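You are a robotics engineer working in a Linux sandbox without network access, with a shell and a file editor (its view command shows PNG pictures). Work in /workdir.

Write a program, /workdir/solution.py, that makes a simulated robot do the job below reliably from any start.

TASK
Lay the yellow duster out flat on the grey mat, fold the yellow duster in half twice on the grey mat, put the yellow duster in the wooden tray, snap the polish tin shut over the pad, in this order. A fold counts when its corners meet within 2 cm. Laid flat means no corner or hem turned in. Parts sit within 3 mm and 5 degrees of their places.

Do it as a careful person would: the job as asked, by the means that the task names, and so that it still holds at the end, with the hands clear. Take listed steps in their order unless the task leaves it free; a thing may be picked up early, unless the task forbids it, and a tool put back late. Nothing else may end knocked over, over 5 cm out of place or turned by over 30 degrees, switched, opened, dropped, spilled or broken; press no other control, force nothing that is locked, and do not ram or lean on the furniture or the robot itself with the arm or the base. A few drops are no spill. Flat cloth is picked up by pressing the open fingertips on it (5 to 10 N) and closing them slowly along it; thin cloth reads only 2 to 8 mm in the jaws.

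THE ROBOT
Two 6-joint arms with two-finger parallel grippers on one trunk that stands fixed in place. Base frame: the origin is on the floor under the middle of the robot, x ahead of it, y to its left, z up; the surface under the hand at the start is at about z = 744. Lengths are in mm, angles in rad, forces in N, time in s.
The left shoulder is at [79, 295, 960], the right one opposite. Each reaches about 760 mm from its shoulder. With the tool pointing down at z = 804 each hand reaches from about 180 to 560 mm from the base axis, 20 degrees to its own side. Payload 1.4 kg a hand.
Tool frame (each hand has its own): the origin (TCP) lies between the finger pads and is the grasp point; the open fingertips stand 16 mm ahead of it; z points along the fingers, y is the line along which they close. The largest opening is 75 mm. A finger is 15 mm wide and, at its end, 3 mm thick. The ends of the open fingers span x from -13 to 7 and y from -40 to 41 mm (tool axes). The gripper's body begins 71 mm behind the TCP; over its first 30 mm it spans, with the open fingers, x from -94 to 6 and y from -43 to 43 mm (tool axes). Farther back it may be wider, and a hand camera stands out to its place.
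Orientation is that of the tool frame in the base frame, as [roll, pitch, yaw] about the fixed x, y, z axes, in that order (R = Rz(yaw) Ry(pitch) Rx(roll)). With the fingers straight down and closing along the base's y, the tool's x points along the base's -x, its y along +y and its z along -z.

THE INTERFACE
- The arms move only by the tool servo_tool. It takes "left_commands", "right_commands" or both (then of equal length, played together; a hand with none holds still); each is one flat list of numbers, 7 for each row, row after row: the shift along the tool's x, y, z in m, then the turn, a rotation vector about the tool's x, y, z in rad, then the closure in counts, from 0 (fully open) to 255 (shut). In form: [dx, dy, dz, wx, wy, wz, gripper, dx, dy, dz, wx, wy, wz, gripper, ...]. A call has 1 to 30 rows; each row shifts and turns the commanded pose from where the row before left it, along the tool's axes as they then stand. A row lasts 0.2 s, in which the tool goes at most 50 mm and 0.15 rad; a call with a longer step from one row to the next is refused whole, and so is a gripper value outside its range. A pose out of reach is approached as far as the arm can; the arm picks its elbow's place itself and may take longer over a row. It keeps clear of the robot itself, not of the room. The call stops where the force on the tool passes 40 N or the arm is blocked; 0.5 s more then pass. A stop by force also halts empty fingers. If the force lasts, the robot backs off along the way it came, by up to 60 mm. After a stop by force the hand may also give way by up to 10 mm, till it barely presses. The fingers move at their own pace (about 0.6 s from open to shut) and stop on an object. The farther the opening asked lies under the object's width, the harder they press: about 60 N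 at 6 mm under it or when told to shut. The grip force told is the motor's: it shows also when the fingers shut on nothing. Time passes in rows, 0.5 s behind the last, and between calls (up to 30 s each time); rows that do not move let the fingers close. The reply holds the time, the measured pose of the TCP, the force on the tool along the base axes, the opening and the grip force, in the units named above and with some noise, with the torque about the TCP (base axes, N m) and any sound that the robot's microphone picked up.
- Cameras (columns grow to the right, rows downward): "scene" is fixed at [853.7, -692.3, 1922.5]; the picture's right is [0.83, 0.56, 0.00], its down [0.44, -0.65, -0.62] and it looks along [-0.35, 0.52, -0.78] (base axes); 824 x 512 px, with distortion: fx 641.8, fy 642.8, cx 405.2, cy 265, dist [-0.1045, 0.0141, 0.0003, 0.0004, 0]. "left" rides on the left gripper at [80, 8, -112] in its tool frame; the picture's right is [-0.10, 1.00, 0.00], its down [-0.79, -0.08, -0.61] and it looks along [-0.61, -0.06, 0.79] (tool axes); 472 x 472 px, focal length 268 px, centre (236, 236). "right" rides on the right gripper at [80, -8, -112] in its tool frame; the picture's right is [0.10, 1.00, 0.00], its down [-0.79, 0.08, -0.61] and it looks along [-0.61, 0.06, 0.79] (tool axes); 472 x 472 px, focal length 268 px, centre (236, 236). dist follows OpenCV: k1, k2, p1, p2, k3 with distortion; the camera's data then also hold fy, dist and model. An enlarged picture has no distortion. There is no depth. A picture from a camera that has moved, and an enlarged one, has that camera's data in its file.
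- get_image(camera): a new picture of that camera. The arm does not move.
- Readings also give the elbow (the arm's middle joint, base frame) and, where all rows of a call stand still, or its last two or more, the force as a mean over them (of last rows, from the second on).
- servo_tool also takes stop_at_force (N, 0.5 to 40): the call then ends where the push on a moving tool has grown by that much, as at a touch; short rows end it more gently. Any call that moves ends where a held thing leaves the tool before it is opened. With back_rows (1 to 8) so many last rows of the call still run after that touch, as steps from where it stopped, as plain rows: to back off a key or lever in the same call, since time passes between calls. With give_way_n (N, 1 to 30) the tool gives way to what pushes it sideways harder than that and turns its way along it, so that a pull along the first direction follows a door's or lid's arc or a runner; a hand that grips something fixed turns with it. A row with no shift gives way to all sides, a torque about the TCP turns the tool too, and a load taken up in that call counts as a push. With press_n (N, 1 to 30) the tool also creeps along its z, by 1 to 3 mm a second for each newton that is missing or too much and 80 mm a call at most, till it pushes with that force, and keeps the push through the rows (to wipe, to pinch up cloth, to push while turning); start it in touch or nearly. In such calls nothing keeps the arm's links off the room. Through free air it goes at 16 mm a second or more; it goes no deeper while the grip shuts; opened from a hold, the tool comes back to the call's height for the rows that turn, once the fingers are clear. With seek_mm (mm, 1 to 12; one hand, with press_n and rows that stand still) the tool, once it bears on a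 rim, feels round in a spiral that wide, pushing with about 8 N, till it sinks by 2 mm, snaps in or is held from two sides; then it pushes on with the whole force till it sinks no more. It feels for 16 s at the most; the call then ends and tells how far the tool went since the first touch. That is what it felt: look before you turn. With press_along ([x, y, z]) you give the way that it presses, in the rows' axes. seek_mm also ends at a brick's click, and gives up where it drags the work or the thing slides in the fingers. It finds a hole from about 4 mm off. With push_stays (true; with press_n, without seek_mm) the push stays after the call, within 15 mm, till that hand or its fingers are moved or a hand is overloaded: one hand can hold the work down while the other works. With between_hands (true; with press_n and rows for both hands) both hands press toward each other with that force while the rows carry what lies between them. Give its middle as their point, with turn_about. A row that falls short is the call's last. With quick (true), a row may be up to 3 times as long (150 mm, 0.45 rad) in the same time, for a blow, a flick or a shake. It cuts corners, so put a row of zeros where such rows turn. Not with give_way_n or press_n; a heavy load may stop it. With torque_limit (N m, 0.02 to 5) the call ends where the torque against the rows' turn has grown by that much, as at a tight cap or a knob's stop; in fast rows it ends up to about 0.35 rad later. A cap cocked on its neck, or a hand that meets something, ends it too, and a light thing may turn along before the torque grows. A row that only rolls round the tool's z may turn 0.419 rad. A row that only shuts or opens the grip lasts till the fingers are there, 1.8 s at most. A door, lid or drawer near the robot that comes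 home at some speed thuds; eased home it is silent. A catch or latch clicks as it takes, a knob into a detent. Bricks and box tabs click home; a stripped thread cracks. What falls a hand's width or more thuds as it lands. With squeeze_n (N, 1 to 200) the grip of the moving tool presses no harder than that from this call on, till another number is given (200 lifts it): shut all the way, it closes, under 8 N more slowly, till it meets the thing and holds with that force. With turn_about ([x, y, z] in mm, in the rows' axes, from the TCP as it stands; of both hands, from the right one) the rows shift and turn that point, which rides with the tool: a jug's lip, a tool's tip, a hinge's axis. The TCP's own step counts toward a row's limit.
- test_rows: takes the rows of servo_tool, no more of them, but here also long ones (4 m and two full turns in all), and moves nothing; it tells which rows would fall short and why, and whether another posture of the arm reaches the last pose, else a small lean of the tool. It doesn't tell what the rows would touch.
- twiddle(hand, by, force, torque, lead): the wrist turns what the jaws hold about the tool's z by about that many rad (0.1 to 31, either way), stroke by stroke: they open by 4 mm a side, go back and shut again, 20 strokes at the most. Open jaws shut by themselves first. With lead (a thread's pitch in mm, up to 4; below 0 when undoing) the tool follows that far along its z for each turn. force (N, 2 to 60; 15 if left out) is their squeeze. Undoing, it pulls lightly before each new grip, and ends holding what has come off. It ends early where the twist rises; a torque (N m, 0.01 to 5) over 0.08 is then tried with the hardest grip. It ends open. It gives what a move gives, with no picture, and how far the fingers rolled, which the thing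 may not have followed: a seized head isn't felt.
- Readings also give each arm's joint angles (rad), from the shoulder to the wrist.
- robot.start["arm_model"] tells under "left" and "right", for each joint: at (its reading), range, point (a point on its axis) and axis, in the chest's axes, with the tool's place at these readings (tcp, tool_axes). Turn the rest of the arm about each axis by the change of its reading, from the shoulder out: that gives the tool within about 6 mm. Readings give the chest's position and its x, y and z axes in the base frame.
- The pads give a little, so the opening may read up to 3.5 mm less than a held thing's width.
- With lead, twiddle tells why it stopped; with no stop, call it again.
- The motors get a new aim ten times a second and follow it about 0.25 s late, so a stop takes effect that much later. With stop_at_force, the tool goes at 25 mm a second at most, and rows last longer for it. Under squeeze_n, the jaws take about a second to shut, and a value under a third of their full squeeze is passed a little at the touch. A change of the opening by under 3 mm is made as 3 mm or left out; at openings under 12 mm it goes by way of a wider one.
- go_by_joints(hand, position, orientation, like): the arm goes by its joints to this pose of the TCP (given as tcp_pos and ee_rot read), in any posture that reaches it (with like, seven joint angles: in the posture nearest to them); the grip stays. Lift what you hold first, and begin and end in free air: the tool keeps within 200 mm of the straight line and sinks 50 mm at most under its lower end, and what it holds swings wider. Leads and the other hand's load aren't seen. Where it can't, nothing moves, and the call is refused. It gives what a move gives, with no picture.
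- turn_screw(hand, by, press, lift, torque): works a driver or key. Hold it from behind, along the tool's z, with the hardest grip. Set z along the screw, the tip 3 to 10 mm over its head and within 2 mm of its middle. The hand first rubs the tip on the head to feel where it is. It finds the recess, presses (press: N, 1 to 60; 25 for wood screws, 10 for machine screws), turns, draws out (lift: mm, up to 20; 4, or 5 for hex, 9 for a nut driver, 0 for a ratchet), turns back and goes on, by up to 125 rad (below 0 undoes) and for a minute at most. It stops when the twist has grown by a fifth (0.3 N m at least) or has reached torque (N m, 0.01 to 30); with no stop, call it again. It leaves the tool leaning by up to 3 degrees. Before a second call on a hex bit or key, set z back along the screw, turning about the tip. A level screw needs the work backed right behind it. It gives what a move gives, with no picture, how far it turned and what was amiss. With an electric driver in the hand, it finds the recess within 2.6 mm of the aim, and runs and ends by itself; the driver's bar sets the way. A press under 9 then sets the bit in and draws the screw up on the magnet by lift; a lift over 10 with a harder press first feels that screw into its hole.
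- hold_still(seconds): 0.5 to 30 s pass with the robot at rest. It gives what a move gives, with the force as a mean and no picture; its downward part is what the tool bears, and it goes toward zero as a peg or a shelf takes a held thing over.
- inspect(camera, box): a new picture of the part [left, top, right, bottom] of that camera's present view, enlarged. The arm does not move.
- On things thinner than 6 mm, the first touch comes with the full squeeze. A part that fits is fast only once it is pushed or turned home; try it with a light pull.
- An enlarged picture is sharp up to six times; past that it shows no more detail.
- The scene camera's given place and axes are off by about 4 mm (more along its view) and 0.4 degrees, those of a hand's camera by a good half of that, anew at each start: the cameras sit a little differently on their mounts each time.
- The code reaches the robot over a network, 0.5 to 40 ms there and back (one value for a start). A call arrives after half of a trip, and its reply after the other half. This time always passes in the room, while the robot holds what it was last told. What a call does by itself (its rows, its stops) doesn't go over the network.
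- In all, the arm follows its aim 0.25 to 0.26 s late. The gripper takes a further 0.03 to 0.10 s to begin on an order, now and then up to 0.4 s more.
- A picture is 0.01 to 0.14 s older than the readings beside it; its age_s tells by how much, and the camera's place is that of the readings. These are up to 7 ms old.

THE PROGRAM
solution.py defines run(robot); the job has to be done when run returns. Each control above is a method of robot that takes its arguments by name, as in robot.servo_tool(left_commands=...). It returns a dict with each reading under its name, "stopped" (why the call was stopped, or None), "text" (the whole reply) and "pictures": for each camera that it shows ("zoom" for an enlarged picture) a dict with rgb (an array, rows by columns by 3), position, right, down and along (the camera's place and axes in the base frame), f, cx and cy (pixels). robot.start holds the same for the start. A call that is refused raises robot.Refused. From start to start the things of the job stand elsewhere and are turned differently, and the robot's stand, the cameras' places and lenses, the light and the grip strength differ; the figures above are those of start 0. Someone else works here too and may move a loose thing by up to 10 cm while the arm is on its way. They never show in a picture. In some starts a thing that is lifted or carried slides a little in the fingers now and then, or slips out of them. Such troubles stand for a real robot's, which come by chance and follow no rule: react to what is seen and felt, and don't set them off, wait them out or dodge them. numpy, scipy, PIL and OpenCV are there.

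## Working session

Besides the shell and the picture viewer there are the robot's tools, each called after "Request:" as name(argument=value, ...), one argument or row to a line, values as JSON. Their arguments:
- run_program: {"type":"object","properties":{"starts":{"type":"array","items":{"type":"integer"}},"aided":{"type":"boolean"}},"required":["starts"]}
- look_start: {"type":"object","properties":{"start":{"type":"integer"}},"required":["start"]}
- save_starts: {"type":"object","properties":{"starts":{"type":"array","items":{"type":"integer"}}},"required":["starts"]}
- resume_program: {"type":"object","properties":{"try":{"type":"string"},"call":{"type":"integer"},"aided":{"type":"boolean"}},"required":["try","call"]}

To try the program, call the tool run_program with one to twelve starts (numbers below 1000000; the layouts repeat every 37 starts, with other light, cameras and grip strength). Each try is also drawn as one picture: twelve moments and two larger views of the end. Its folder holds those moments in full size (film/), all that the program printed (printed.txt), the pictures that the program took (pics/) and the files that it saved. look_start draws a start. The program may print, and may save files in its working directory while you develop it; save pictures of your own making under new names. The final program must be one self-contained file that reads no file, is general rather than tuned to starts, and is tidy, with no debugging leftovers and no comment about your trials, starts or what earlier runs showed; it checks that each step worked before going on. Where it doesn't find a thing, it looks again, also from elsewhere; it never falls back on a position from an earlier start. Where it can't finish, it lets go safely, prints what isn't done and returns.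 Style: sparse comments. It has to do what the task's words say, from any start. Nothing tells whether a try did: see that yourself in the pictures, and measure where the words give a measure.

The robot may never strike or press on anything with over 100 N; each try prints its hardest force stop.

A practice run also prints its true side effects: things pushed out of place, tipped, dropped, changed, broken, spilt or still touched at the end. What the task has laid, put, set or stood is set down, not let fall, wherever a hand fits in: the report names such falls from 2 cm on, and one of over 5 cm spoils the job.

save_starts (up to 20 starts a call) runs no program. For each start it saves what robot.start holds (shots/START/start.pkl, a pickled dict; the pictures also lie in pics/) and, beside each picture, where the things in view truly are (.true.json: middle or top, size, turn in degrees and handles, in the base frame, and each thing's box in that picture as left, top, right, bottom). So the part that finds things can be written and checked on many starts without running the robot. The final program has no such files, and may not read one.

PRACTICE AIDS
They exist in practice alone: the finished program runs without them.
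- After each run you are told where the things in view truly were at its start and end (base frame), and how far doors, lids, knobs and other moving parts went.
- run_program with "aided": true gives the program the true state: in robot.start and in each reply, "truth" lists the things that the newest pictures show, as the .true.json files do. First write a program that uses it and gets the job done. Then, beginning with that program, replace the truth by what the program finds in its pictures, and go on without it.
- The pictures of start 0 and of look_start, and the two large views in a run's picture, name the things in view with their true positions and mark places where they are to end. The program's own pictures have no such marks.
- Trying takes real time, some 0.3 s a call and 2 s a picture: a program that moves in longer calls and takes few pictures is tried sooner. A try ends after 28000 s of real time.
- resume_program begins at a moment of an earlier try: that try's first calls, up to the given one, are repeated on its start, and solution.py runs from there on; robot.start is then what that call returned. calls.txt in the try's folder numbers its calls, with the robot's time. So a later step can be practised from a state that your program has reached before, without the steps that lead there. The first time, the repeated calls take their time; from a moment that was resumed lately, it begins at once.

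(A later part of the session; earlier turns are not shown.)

```bash
cd /workdir; cat src/60_duster.py src/80_run.py dev/debug.py dev/x9.py
```

```text
# ---------------------------------------------------------------- the duster

NEAR_EDGE, RIGHT_EDGE, FAR_EDGE, LEFT_EDGE = range(4)
TRAY_SIDE, TRAY_INSIDE, TRAY_RIM = 240.0, 226.0, 770.0


class Duster:
    """Spreading, folding and stowing the duster. Places are in the work frame, which is square with the mat."""

    def __init__(self, bench):
        self.bench, self.rig, self.hands = bench, bench.rig, Hands(bench)
        self.mat_x, self.mat_y = bench.work.local(bench.mat.origin)
        self.near = self.mat_x - MAT_HALF[0]
        self.front = np.clip(305, self.near + 14, self.near + 120)
        self.chance = np.random.default_rng(0)

    def look(self, hands, scene=True):
        views = [self.bench.scene_view()] * scene + [self.rig.look(hand) for hand in hands]
        result = Outline(self.bench.mat, views)
        show(self.bench, result)
        return result

    def survey(self, scene=True, x=170, y=55):
        spots = {hand: self.bench.work.world((self.front + x, self.mat_y + y + side)) for hand, side in zip(HANDS, (110, -110))}
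        self.rig.go({hand: self.bench.overlook(hand, spot) for hand, spot in spots.items()}, rest=1)
        return self.look(HANDS, scene)

    def approach(self, poses, outline):
        """Hovers over the poses and makes sure that the duster still lies as it did."""
        self.hands.hover(poses)
        close = self.look(poses)
        if close.strayed(outline) > 12:
            raise Setback('the duster has been moved')
        return close

    def stance(self, span):
        """The hands side by side, each turned as the line between them is."""
        rig, work = self.rig, self.bench.work
        turned = wrap(work.yaw + np.pi / 2 - heading(rig.tip(LEFT) - rig.tip(RIGHT)))
        return {hand: (vec(0, side * span / 2), tool(np.clip(attitude(hand, *rig.pose(hand))[2] + turned, *limits)))
                for hand, side, limits in ((LEFT, 1, (-1.7, 1.0)), (RIGHT, -1, (-1.6, 1.7)))}

    # spreading

    def spread(self, rounds):
        """Hangs the duster from two tips and trails it over the mat, to and fro, until it lies flat."""
        held_hem, in_a_row = None, 0
        for count in range(rounds):
            outline = self.survey()
            shape = Rectangle(outline, self.bench.work)
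            if outline.area > 0.85 * LONG * SHORT:
                outline = Outline(self.bench.mat, outline.views[1:])
                shape = Rectangle(outline, self.bench.work)
            note('SURVEY', count, 'lengths', shape.lengths, 'dent', float(shape.dent), 'area', float(outline.area / LONG / SHORT), 'yaw', shape.yaw * 57.3)
            if shape.dent < 8 and shape.misfit(LONG, SHORT) < 10 and self.bench.on_mat(shape.corners, -4):
                return outline
            tips = [tip for tip in outline.tips() if self.bench.on_mat(tip.point + 15 * tip.inward, (8, 15))]
            if held_hem is not None and not (in_a_row == 1 and shape.dent > 8):
                for tip in tips:
                    if abs(self.bench.work.local(tip.point)[0] - held_hem) < 70:
                        tip.quality *= 0.6
            try:
                pair = self.choose_pair(tips, 0.04 * max(count - 4, 0))
                held_hem, in_full = self.trail(pair, outline) if pair else self.fetch(outline, tips)
                in_a_row = in_a_row + 1 if in_full else 0
            except Setback as setback:
                note('SETBACK', setback)
                self.hands.give_back()
                held_hem, in_a_row = None, 0
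        raise Setback('the duster does not lie flat')

    def choose_pair(self, tips, whim):
        """The two tips that most likely are neighbouring corners and that the hands can take together."""
        def merit(pair):
            left, right = pair
            line = left.point - right.point
            return (left.quality + right.quality + left.link(right) + right.link(left) + 0.5 * min(norm(line) / 340, 1)
                    + 0.1 * unit(line)[1] + self.chance.normal(0, whim))

        def uncrossed(left, right):
            ahead, aside = left.point - right.point
            return np.hypot(ahead, aside) > 170 and aside > (60 if ahead < 0 else -0.15 * ahead)

        pairs = [pair for pair in itertools.permutations(tips, 2) if uncrossed(*pair)]
        for left, right in sorted(pairs, key=merit, reverse=True)[:30]:
            for others in ((right.point, left.point), (None, None)):
                choice = dict(zip(HANDS, zip((left, right), others)))
                poses = {hand: self.hands.pose_for(hand, tip_pinch(*aim)) for hand, aim in choice.items()}
                if all(poses.values()) and clearance(poses) > 35:
                    note('pair', left.point, right.point, 'q', float(left.quality), float(right.quality), 'links', float(left.link(right)), float(right.link(left)), 'clear', float(clearance(poses)), others[0] is not None)
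                    return choice
        return None

    def take_tips(self, choice, outline):
        """Pinches each hand's (tip, other point) where a close look shows it."""
        rig, hands = self.rig, self.hands
        poses = {hand: hands.pose_for(hand, tip_pinch(*aim)) for hand, aim in choice.items()}
        close = self.approach(poses, outline)
        for hand, (tip, other) in choice.items():
            for attempt in range(3):
                seen = min(close.tips() + [tip], key=lambda found: norm(found.point - tip.point) + 30 * (found is tip))
                seen.quality = tip.quality
                pinch = tip_pinch(seen, other if attempt < 2 else None)
                pose = hands.pose_for(hand, pinch, attitude(hand, *rig.pose(hand))[2]) or poses[hand]
                if hands.nip(hand, pinch, pose):
                    break
                rig.move({hand: [(rig.tip(hand) + 20 * UP, None, None), (pose[0] + 70 * UP, None, OPEN)]}, rest=1)
                close = self.look([hand])
            else:
                raise Setback('the fingers do not catch the duster')
        hands.lift(choice, 70)

    def trail(self, choice, outline):
        """Lays the duster so that it trails on the side it left the fingers; tells where the held hem lies."""
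        rig, hands, front = self.rig, self.hands, self.front
        left, right = (tip for tip, _ in choice.values())
        beyond = (outline.centre - left.point) @ across(right.point - left.point) > 0
        corners = min(left.quality, right.quality) > 0.62 and left.link(right) + right.link(left) > 0.8
        self.take_tips(choice, outline)
        span = norm(rig.tip(LEFT) - rig.tip(RIGHT))
        stance = self.stance(span - 5)
        hands.carry(stance, [(500, self.mat_y + min(55, 225 - span / 2), 380)])
        span = hands.stretch(450)
        snap(self, 'taut')
        stance = {hand: (unit(offset) * span / 2, R) for hand, (offset, R) in stance.items()}
        y = self.mat_y + min(55, 222 - span / 2)
        in_full = beyond and corners and span < 375
        fling = variant('fling', (True, False)) if in_full else None #dev
        note('LAY', 'full' if in_full else 'toward' if beyond else 'away', fling)
        if in_full and fling:
            hands.carry(stance, [(500, y, 405)], rest=2)
            hands.carry(stance, [(x, y, h) for x, h in ((590, 410), (675, 410), (715, 395), (680, 320), (590, 220), (500, 150))], quick=True)
            stops = [(front + 50, 40), (front + 22, 12), (front + 8, 6)]
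        elif in_full:
            stops = [(725, 385), (695, 335), (540, 215), (front + 50, 50), (front + 22, 14), (front + 8, 6)]
        elif beyond:
            stops = [(700, 390), (670, 335), (500, 205), (305, 120), (max(front, 330) + 25, 10)]
        else:
            stops = [(320, 390), (345, 340), (500, 220), (645, 145), (575, 10)]
        hands.carry(stance, [(x, y, height) for x, height in stops], step=40)
        hands.set_down(HANDS)
        return stops[-1][0], in_full

    def fetch(self, outline, tips):
        """Draws the duster to where both hands can get at it."""
        rig, hands = self.rig, self.hands
        shift = self.bench.work.world((max(self.front, 330) + 130, self.mat_y + 40)) - outline.centre
        way = unit(shift) if norm(shift) > 40 else -self.bench.work.y
        aims = [(hand, tip) for tip in tips or outline.tips() for hand in HANDS if hands.pose_for(hand, tip_pinch(tip))]
        if not aims:
            raise Setback('the duster is out of reach')
        hand, tip = max(aims, key=lambda aim: aim[1].point @ way + 60 * ((aim[0] == RIGHT) == (way[1] < 0)))
        note('FETCH', hand, tip.point, shift)
        self.bench.park(set(HANDS) - {hand})
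        self.take_tips({hand: (tip, None)}, outline)
        end = self.bench.mat.local(rig.tip(hand)[:2] + shift + 80 * way)
        end = self.bench.mat.world(np.clip(end, -190, 190))
        end[0] = np.clip(end[0], 340, 580)
        rig.go({hand: [(at(end, MAT_Z + height), None, None) for height in (70, 10)]})
        hands.set_down([hand])
        return None, False

    # folding

    def fold_once(self, outline):
        """Lifts the duster by the middles of its sides and trails both halves away from the crease."""
        rig, hands, work = self.rig, self.hands, self.bench.work
        flat = Rectangle(outline, work)
        pinches = {LEFT: crease_pinch(flat, LEFT_EDGE, 11, -work.x), RIGHT: crease_pinch(flat, RIGHT_EDGE, 11, -work.x)}
        poses = {hand: hands.pose_for(hand, pinch, play=0.4) for hand, pinch in pinches.items()}
        if not all(poses.values()):
            raise Setback("the duster's sides are out of reach")
        self.approach(poses, outline)
        for hand in HANDS:
            hands.nip(hand, pinches[hand], poses[hand])
        hands.lift(HANDS, 70)
        y = np.clip(-150, self.mat_y - 15, self.mat_y + 55)
        span = norm(rig.tip(LEFT) - rig.tip(RIGHT))
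        stance = {hand: (offset, tool(work.yaw + np.pi / 2 * np.sign(wrap(attitude(hand, *poses[hand])[2] - work.yaw))))
                  for hand, (offset, _) in self.stance(span).items()}
        hands.lift(HANDS, 205)
        span = hands.stretch(span + 25, 10)
        snap(self, 'half')
        stance = {hand: (unit(offset) * span / 2, R) for hand, (offset, R) in stance.items()}
        crease = max(self.near + 12, 345)
        stops = [(645, 205), (620, 160), (560, 135), (crease + 70, 40), (crease + 35, 14), (crease + 16, 6)]
        hands.carry(stance, [(x, y, height) for x, height in stops], step=36)
        hands.set_down(HANDS, 36, 16)
        outline = self.survey(False, crease + 85 - self.front, y - self.mat_y)
        strip = Rectangle(outline, work)
        note('STRIP', 'lengths', strip.lengths, 'dent', float(strip.dent), 'flat was', flat.lengths, measure())
        if strip.dent > 14 or abs(strip.lengths - [flat.width, flat.depth / 2] * 2).max() > 14:
            raise Setback('the first fold is not neat')
        return outline

    def fold_twice(self, outline):
        """Lifts the strip by the middles of its long edges and trails both halves to the right of the crease."""
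        rig, hands, work = self.rig, self.hands, self.bench.work
        strip = Rectangle(outline, work)
        near, far = crease_pinch(strip, NEAR_EDGE, 10, work.y), crease_pinch(strip, FAR_EDGE, variant('inset', (16, 24)), work.y)
        left = at(near.centre + 4 * toward(strip.yaw), MAT_Z), tool(strip.yaw, 0.52)
        right = at(far.centre, MAT_Z), self.rig.leaned(RIGHT, at(far.centre, MAT_Z), tool(strip.yaw + 0.25))
        self.bench.park([RIGHT])
        self.approach({LEFT: left}, outline)
        hands.nip(LEFT, near, left)
        hands.confirm([LEFT])
        aside = turn(at(toward(strip.yaw), 0) * -0.42) @ left[1]
        rig.move({LEFT: (rig.tip(LEFT) + 12 * UP, aside, None)})
        rig.go({RIGHT: [(right[0] + [0, -120, 130], right[1], OPEN), (right[0] + [0, -30, 50], right[1], closure(far.gap))]})
        hands.nip(RIGHT, far, right)
        snap(self, 'far', RIGHT)
        hands.lift(HANDS, 70)
        hands.lift(HANDS, 215)
        snap(self, 'quarter')
        span = norm((rig.tip(RIGHT) - rig.tip(LEFT))[:2]) + 3
        square = turn([0, 0, work.yaw - strip.yaw])
        stance = {LEFT: (vec(0, 0), square @ aside), RIGHT: (vec(span, 0), square @ right[1])}
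        x, y = work.local(near.centre)[0], np.clip(-40, self.mat_y + 30, self.mat_y + 200)
        stops = [(-240, 215), (-220, 168), (-170, 140), (-55, 40), (-20, 14), (0, 6)]
        hands.carry(stance, [(x, y + side, height) for side, height in stops], step=36)
        hands.set_down(HANDS, 36, 16)
        self.bench.park([RIGHT])
        rig.go({LEFT: self.bench.overlook(LEFT, work.world((x + 75, y - 70)), 340)}, rest=1)
        outline = self.look([LEFT], False)
        pack = Rectangle(outline, work)
        note('PACK', 'lengths', pack.lengths, 'dent', float(pack.dent), 'strip was', strip.lengths, measure())
        if pack.dent > 16 or abs(pack.lengths - [strip.width / 2, strip.depth] * 2).max() > 16:
            raise Setback('the second fold is not neat')
        return outline

    # stowing

    def find_tray(self):
        bench, rig = self.bench, self.rig
        for spot in ((0, 400), (-60, 330), (40, 470)):
            rig.go({LEFT: bench.overlook(LEFT, bench.mat.world(spot), 440)}, rest=1)
            tray = self.tray_in([rig.look(LEFT), bench.scene_view()])
            if tray:
                return tray
        raise Setback('the wooden tray is not in sight')

    def tray_in(self, views):
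        """The tray's frame, or None."""
        try:
            outline = Outline(Frame(self.bench.mat.world((0, 300)), self.bench.mat.yaw), views, View.wooden, TRAY_RIM - 3, 3)
        except Setback:
            return None
        shape = Rectangle(outline, self.bench.work)
        note('TRAY', shape.centre, shape.lengths, float(shape.dent), true('wooden tray'))
        return Frame(shape.centre, shape.yaw) if shape.misfit(TRAY_SIDE, TRAY_SIDE) < 25 else None

    def stow(self, outline):
        """Takes the folded duster by its crease and trails it over the tray's rim."""
        rig, hands, bench = self.rig, self.hands, self.bench
        pack = Rectangle(outline, bench.work)
        tray = self.find_tray()
        middle, along = pack.middle(LEFT_EDGE)
        pinch = Pinch(middle + 32 * across(along), -across(along), 44)
        pose = hands.pose_for(LEFT, pinch)
        if not pose:
            raise Setback('the folded duster is out of reach')
        self.approach({LEFT: pose}, outline)
        hands.nip(LEFT, pinch, pose)
        how = variant('stow', ('low', 'mid', 'hang')) #dev
        hands.lift([LEFT], 50)
        snap(self, how)
        tray = self.tray_in([bench.scene_view()]) or tray
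        stops = {'low': [(-165, 55), (-120, 75), (55, 75), (72, 10)], 'mid': [(-165, 110), (-120, 120), (35, 110), (62, 50), (72, 10)],
                 'hang': [(-165, 215), (-100, 215), (-75, 165), (20, 90), (58, 40), (72, 10)]}[how]
        rig.go({LEFT: [(at(tray.world((0, y)), MAT_Z + height), tool(tray.yaw), None) for y, height in stops]}, step=30)
        hands.confirm([LEFT])
        hands.set_down([LEFT], 30, 6)
        rig.go({LEFT: bench.overlook(LEFT, tray.origin, 380)}, rest=1)
        outline = self.look([LEFT], False)
        tray = self.tray_in(outline.views) or tray
        pack = Rectangle(outline, tray)
        note('STOWED', 'lengths', pack.lengths, 'dent', float(pack.dent), 'reach', tray.local(outline.rim).min(0), tray.local(outline.rim).max(0), measure())


# ---------------------------------------------------------------- the job

def tried(times, step, recover):
    """Runs a step until it works."""
    for left in reversed(range(times)):
        try:
            return step()
        except Setback as setback:
            note('SETBACK', setback)
            recover()
            if not left:
                raise


def do_duster(bench):
    duster = Duster(bench)

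    def whole():
        duster.stow(duster.fold_twice(duster.fold_once(duster.spread(ROUNDS))))

    tried(TIMES, whole, duster.hands.give_back)


def do_tin(bench):
    tin = Tin(bench)
    bench.park([RIGHT])
    tried(4, tin.put_pad, tin.give_back)
    tried(4, lambda: tin.press_home(*tin.put_lid()), tin.give_back)
    bench.park()
# ---- dev hooks
import time as _t, pickle as _p
np.set_printoptions(linewidth=220,suppress=True,precision=1)
_LOG=open('log.txt','w'); _S={'n':0,'truth':None,'img':0,'t0':_t.time(),'time':0}
def note(*a): print(*[round(x,2) if isinstance(x,float) else x for x in a],file=_LOG,flush=True)
LIMIT=[700,2400]
class Watchdog(BaseException): pass
class Spy:
    def __init__(s,r): s.r=r; s.start=r.start; s.Refused=r.Refused; _S['truth']=r.start.get('truth')
    def __getattr__(s,name):
        f=getattr(s.r,name)
        def call(**k):
            if _S['n']>LIMIT[0] or _t.time()-_S['t0']>LIMIT[1]: raise Watchdog()
            t=_t.time(); r=f(**k); _S['n']+=1
            if r.get('truth'): _S['truth']=r['truth']
            if 'time_s' in r:
                _S['time']=r['time_s']
                extra=[l for l in r['text'].split('\n') if l and not l.startswith(('left_','right_','chest','time_s','left joints','right joints','taken'))]
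                hs=[h for h in HANDS if h+'_commands' in k] or [k.get('hand','left')]
                note(f"  #{_S['n']} {name} t={r['time_s']} w={_t.time()-_S['t0']:.0f}",len(k.get(hs[0]+'_commands',[]))//7,{a:b for a,b in k.items() if 'commands' not in a and a!='press_along'} or '',*[f"{h[0]}{np.round(r[h+'_tcp_pos']).astype(int).tolist()} F{np.round(r[h+'_contact_force']).astype(int).tolist()} g{r[h+'_finger_gap']}" for h in hs],*extra)
            return r
        return call
def true(name):
    return next((x for x in (_S['truth'] or []) if x['name']==name and 'centre' in x),None)
def show(bench,o,marks=(),tag=''):
    g=Grid(Frame(bench.mat.world((0,40)),bench.mat.yaw+np.pi/2),350,1.4); L=g.level(MAT_Z+2)[::-1,:][::1,::-1][:, :]
    L=g.level(MAT_Z+2)[:,::-1]
    def px(p):
        q=(g.frame.local(p)-g.ticks[0])/g.cell; return (int(round(len(g.ticks)-1-q[0])),int(round(q[1])))
    im=np.zeros(L.shape,np.float32); done=np.zeros(L.shape[:2],bool)
    for v in o.views[::-1]:
        c=np.dstack([v.sample(v.rgb[...,i],L) for i in (2,1,0)]); ok=(v.sample(~v.hidden|v.yellow(),L)>.5)&~done
        im[ok]=c[ok]; done|=ok
    im=np.ascontiguousarray(np.clip(np.nan_to_num(im)*1.3,0,255).astype(np.uint8))
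    for p,s in zip(o.rim,o.sure): cv2.circle(im,px(p),0,(0,255,0) if s else (0,0,255))
    d=true('yellow duster'); _S['img']+=1; s=f"{_S['img']} #{_S['n']} t={_S['time']:.0f} A={o.area/SIDE**2:.2f}"
    if d:
        for i,c in enumerate(d['own_corners']):
            cv2.circle(im,px(c),3,(255,0,255),-1); cv2.putText(im,f'{i}:{c[2]-744:.0f}',px(c),0,.45,(255,255,255),1)
        note('VIEW',s,'corners',np.array(d['own_corners']).astype(int).tolist(),'open',d['lies_open'],'top',d['top_z']); s+=f" open={d['lies_open']}"
    else: note('VIEW',s)
    for h in HANDS: cv2.drawMarker(im,px(bench.rig.tip(h)),(255,255,0),cv2.MARKER_CROSS,10,1)
    for m in marks: cv2.drawMarker(im,px(m),(0,0,255),cv2.MARKER_TILTED_CROSS,10,1)
    cv2.putText(im,s+' '+tag,(4,im.shape[0]-8),0,.55,(255,255,255),1)
    cv2.imwrite(f"v{_S['img']:02d}.jpg",im)
    _p.dump(dict(rim=o.rim,sure=o.sure,mask=np.packbits(o.mask),shape=o.mask.shape,mat=(bench.mat.origin,bench.mat.yaw),truth=d),open(f"o{_S['img']:02d}.pkl",'wb'))
def snap(b,name,hand=None):
    rig=b.rig; _S['img']+=1
    if hand: v=rig.look(hand)
    else:
        P=[rig.tip(h)+d for h in HANDS if b.hands.holds(h) for d in (vec(0,0,80),vec(0,0,-100))]+[at(b.bench.mat.world((x,y)),744) for x in (-200,100) for y in (220,-120)]
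        v=rig.zoom_on(P)
    cv2.imwrite(f"v{_S['img']:02d}.jpg",cv2.putText(v.rgb[...,::-1].copy(),name,(4,40),0,.7,(255,255,255),1))
    d=true('yellow duster')
    if d: note('SNAP',_S['img'],name,'corners',np.array(d['own_corners']).astype(int).tolist(),'open',d['lies_open'],'top',d['top_z'],*[rig.tip(h) for h in HANDS])
def run(robot):
    import traceback
    try: main(Spy(robot))
    except (Exception,Watchdog): note(traceback.format_exc()); print(traceback.format_exc()[-600:])
def dump(views,tip,*a):
    d=true('yellow duster'); C=np.array(d['own_corners']) if d else np.zeros((0,3)); ims=[]
    for v in views:
        im=v.rgb[...,::-1].copy()
        cv2.drawMarker(im,tuple(int(x) for x in v.project(tip)),(0,0,255),cv2.MARKER_TILTED_CROSS,12,1)
        for i,c in enumerate(C): cv2.putText(im,str(i),tuple(int(x) for x in np.clip(v.project(c),-99,9999)),0,.6,(255,0,255),2)
        ims.append(cv2.resize(im,(int(im.shape[1]*472/im.shape[0]),472)))
    _S['img']+=1; cv2.imwrite(f"v{_S['img']:02d}.jpg",np.hstack(ims))
    note('TIP',_S['img'],tip,*a,'corners',C.astype(int).tolist(),'err',C[C[:,2].argmin()]-tip if len(C) else '')
def ready(robot,cls=None):
    b=(cls or Bench)(robot); rig=b.rig; key=str(np.round(rig.scene.position,1).tolist())
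    _r.seed(key+str(robot.start.get('time_s',0))+str(_t.time()))
    if key in CALIB and robot.start.get('time_s',0)>1:
        c=CALIB[key]; rig.errors={h:np.array(c[h]) for h in HANDS}; rig.scene_error=np.array(c['scene']); b.mat=Frame(*c['mat']); b.work=Frame((0,0),b.mat.yaw)
    else: b.find_mat(); b.calibrate()
    open('calib.txt','w').write(repr({key:dict({h:rig.errors[h].tolist() for h in HANDS},scene=rig.scene_error.tolist(),mat=(b.mat.origin.tolist(),b.mat.yaw),work=(b.work.origin.tolist(),b.work.yaw))}))
    return b
import random as _r
def variant(name,options):
    v=_r.choice(options); note('VARIANT',name,v); return v
def measure():
    d=true('yellow duster')
    if not d: return ''
    C=np.array(d['own_corners']); D=np.linalg.norm(C[:,None]-C,axis=2)+1e4*np.eye(4)
    return f"TRUE {C.astype(int).tolist()} pairs {np.sort(D,1)[:,0].round()} all {D[D<1e4].max():.0f} top {d['top_z']}"
def keep(t,tag,view):
    _S['img']+=1
    _p.dump(dict(tag=tag,rgb=view.rgb,position=view.position,axes=view.axes,focal=view.focal,centre=view.centre,dist=view.dist,hidden=view.hidden,truth=_S['truth'],pose=t.rig.pose(LEFT),gap=t.rig.gap(LEFT),mat=t.bench.mat.origin),open(f"k{_S['img']:02d}.pkl",'wb'))
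    cv2.imwrite(f"k{_S['img']:02d}.jpg",view.rgb[...,::-1])
ROUNDS,TIMES=6,1
def main(robot):
    LIMIT[:]=[900,2400]
    b=ready(robot)
    try: do_duster(b)
    except Setback as e: note('GAVE UP',e); b.park()
    do_tin(b)
```

```bash
cd /workdir; cat src/70_tin.py
```

```text
# ---------------------------------------------------------------- the polish tin

class Round:
    """An upright round thing; its colour shows on its top and as far as the skirt reaches down from it."""

    def __init__(self, name, radius, height, colour, skirt=0):
        self.name, self.radius, self.height, self.colour, self.skirt = name, radius, height, colour, skirt

    def match(self, view, guess, top, reach, cell, band):
        """The place within reach of the guess where the thing's outline shows best, and how well (at most 1)."""
        eye = view.position
        shrink = (eye[2] - top) / (eye[2] - top + self.skirt)
        foot = (eye[:2] - guess) * (1 - shrink)
        small = Grid(Frame((0, 0), 0), cell * np.ceil((self.radius + norm(foot) + band) / cell), cell)
        beyond = np.min([np.linalg.norm(small.points - share * foot, axis=2) - self.radius * (1 + share * (shrink - 1))
                         for share in np.linspace(0, 1, 7)], axis=0)
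        kernel = (np.clip(-beyond / cell, -0.5, 0.5) * (abs(beyond) < band)).astype(np.float32)
        kernel /= 2 * np.where(kernel > 0, kernel[kernel > 0].sum(), -kernel[kernel < 0].sum())
        grid = Grid(Frame(guess, 0), reach + small.ticks[-1], cell)
        signs = np.where(view.hidden & ~self.colour(view), 0, 2.0 * self.colour(view) - 1)
        score = cv2.matchTemplate(np.nan_to_num(view.sample(signs, grid.level(top))), kernel, cv2.TM_CCORR)
        _, best, _, cells = cv2.minMaxLoc(score)
        return grid.place(np.add(cells, len(kernel) // 2)), best

    def locate(self, view, guess, foot=TABLE_Z, reach=120):
        """The thing's centre, or None."""
        top = foot + self.height
        centre, _ = self.match(view, guess, top, reach, 2, 14)
        centre, _ = self.match(view, centre, top, 10, 1, 8)
        centre, score = self.match(view, centre, top, 4, 0.25, 5)
        note('  locate', self.name, centre, float(score))
        return centre if score > 0.5 else None


PAD = Round('pad', 18.3, 17, View.cream, 4)
HELD_PAD = Round('pad', 17.5, 17, lambda view: view.cream(-0.35), 15)
LID = Round('lid', 27.8, 13, View.crimson, 13)
TIN = Round('tin', 24.6, 46, View.yellow)
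FILLED_TIN = Round('tin', 24.6, 46, View.inside_tin)
POLISH_LEVEL, SHUT_LEVEL = 26, 35


class Tin:
    """Putting the pad into the tin and the lid on it, with the left hand."""

    def __init__(self, bench):
        self.bench, self.rig = bench, bench.rig
        self.sag = 0.0

    def find(self, *things):
        """Where these things stand on the table."""
        bench, rig = self.bench, self.rig
        places = {}
        for spot, height in (((-170, 410), 420), ((-90, 520), 380), ((-150, 250), 380), ((60, 450), 440), ((0, 100), 440)):
            rig.go({LEFT: bench.overlook(LEFT, bench.mat.world(spot), height)}, rest=1)
            view = rig.look(LEFT)
            keep(self, 'over', view)
            for thing in things:
                if places.get(thing) is None:
                    places[thing] = thing.locate(view, bench.mat.world(spot), reach=260)
            if all(places[thing] is not None for thing in things):
                return [places[thing] for thing in things]
        raise Setback(f'the {next(thing.name for thing in things if places[thing] is None)} is not in sight')

    def orientation(self, place, goal):
        """A hold that suits both places and leaves the fingers the most room beside the first."""
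        rig = self.rig
        view = rig.look(LEFT)
        taken = ~(view.green() | view.grey())

        def crowding(azimuth):
            spots = [at(place + toward(azimuth) * ahead + across(toward(azimuth)) * side, TABLE_Z + 15)
                     for ahead in (-12, 0, 12) for side in (-60, -50, -42, 42, 50, 60)]
            return np.nanmean(np.r_[view.sample(taken, np.array([spots]))[0], 0])

        def cost(option):
            azimuth, tilt = option
            return 4 * crowding(azimuth) + 4 * tilt + 0.4 * abs(azimuth - bearing(LEFT, place))

        for azimuth, tilt in sorted(itertools.product(np.arange(-1.9, 1.9, 0.1), np.arange(0, 0.5, 0.1)), key=cost):
            R = tool(azimuth, tilt)
            if all(rig.reaches(LEFT, at(point, z), R) for point in (place, goal) for z in (TABLE_Z, TABLE_Z + 120)):
                return R
        raise Setback('the tin or its parts are out of reach')

    def close_look(self, thing, place, R, foot=TABLE_Z):
        """Hovers beside the thing until it is seen to stay where it is."""
        rig = self.rig
        for _ in range(4):
            over = at(place, foot + thing.height + 62) - 45 * R[:, 0]
            rig.go({LEFT: (at(over, max(over[2], TABLE_Z + 85)), R, None)}, rest=1)
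            view = rig.look(LEFT)
            keep(self, thing.name, view)
            before, place = place, thing.locate(view, place, foot)
            if place is None:
                break
            if norm(place - before) < 15:
                return place, view
        raise Setback(f'the {thing.name} is not where it was')

    def pick(self, thing, place, R, opening, rise, squeeze):
        """Takes a thing from the table; tells how far its foot lies under the fingertips."""
        rig = self.rig
        rig.move({LEFT: (None, None, closure(opening))})
        place, _ = self.close_look(thing, place, R)
        rig.go({LEFT: [(at(place, TABLE_Z + 60), R, None), (at(place, TABLE_Z + 22), R, None)]}, step=30)
        rig.settle({LEFT: (at(place, TABLE_Z + 6), R, None)}, 1)
        table = self.bench.touch(LEFT)
        note('touch', thing.name, rig.tip(LEFT), rig.force(LEFT), place)
        if table > TABLE_Z + 10:
            raise Setback(f'the fingers do not get round the {thing.name}')
        self.sag = table - TABLE_Z
        rig.settle({LEFT: (at(place, table + rise), R, None)}, 1)
        rig.move({LEFT: (None, None, SHUT)}, rows=2, squeeze_n=squeeze)
        depth = rig.tip(LEFT)[2] - table
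        note('held', thing.name, rig.gap(LEFT), 'depth', float(depth))
        self.confirm(thing)
        rig.go({LEFT: (at(place, TABLE_Z + 110), R, None)}, step=30)
        self.confirm(thing)
        return depth

    def confirm(self, thing):
        if not -14 < self.rig.gap(LEFT) - 2 * thing.radius < 6:
            raise Setback(f'the {thing.name} is not in the fingers')

    def centre_over(self, held, depth, tin, place, R, level):
        """Brings the held thing's foot to this level, true to the tin; tells where the tin stands."""
        rig = self.rig
        place, view = self.close_look(tin, place, R)
        self.confirm(held)
        tip = rig.tip(LEFT)
        centre = held.locate(view, tip[:2], tip[2] - depth, 24)
        offset = vec(0, 0) if centre is None else centre - tip[:2]
        note('in hand', held.name, offset, centre is not None, 'along x', float(offset @ R[:2, 0]))
        for height in (TIN.height + 16, level):
            rig.settle({LEFT: (at(place - offset, TABLE_Z + self.sag + height + depth), R, None)}, 0.8)
        self.confirm(held)
        return place

    def put_pad(self):
        rig = self.rig
        pad, tin = self.find(PAD, FILLED_TIN)
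        if norm(pad - tin) < 25:
            return tin
        R = self.orientation(pad, tin)
        depth = self.pick(PAD, pad, R, 58, 8, 10)
        tin = self.centre_over(HELD_PAD, depth, TIN, tin, R, POLISH_LEVEL + 7)
        note('pad down', rig.tip(LEFT), rig.force(LEFT), true('round pad'), true('polish tin'))
        rig.move({LEFT: (None, None, closure(42))}, rows=2)
        rig.go({LEFT: (rig.tip(LEFT) + 50 * UP, None, None)}, step=20)
        tin, view = self.close_look(FILLED_TIN, tin, R)
        pad = PAD.locate(view, tin, TABLE_Z + POLISH_LEVEL, 30)
        note('pad in', true('round pad'))
        if pad is None or norm(pad - tin) > 10:
            raise Setback('the pad does not lie in the tin')
        return tin

    def put_lid(self):
        rig = self.rig
        lid, tin = self.find(LID, FILLED_TIN)
        R = self.orientation(lid, tin)
        depth = self.pick(LID, lid, R, FULL_GAP, 3, 30)
        tin = self.centre_over(LID, depth, FILLED_TIN, tin, R, TIN.height + 5)
        self.bench.press(LEFT, rows=8, force=25, seek_mm=5)
        note('seek', rig.tip(LEFT), true('polish tin lid'), true('polish tin'))
        rig.move({LEFT: (None, None, OPEN)})
        rig.go({LEFT: (rig.tip(LEFT) + 50 * UP, None, None)}, step=25)
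        return tin, R

    def press_home(self, tin, R):
        """Presses on the lid's middle; its height tells whether it is home."""
        rig = self.rig
        lid, _ = self.close_look(LID, tin, R, TABLE_Z + SHUT_LEVEL)
        top = TABLE_Z + self.sag + SHUT_LEVEL + LID.height
        rig.go({LEFT: (at(lid, top + 40), R, closure(24))}, step=30)
        rig.settle({LEFT: (at(lid, top + 12), R, None)}, 1)
        self.bench.touch(LEFT)
        self.bench.press(LEFT, rows=8, force=30)
        proud = rig.tip(LEFT)[2] - top
        note('pressed', float(proud), rig.force(LEFT), true('polish tin lid'))
        rig.go({LEFT: (at(lid, top + 70), R, None)}, step=25)
        if abs(proud) > 6:
            raise Setback('the lid does not sit on the tin')

    def give_back(self):
        rig = self.rig
        rig.move({LEFT: (None, None, closure(min(rig.gap(LEFT) + 12, FULL_GAP)))})
        self.bench.park([LEFT])
```

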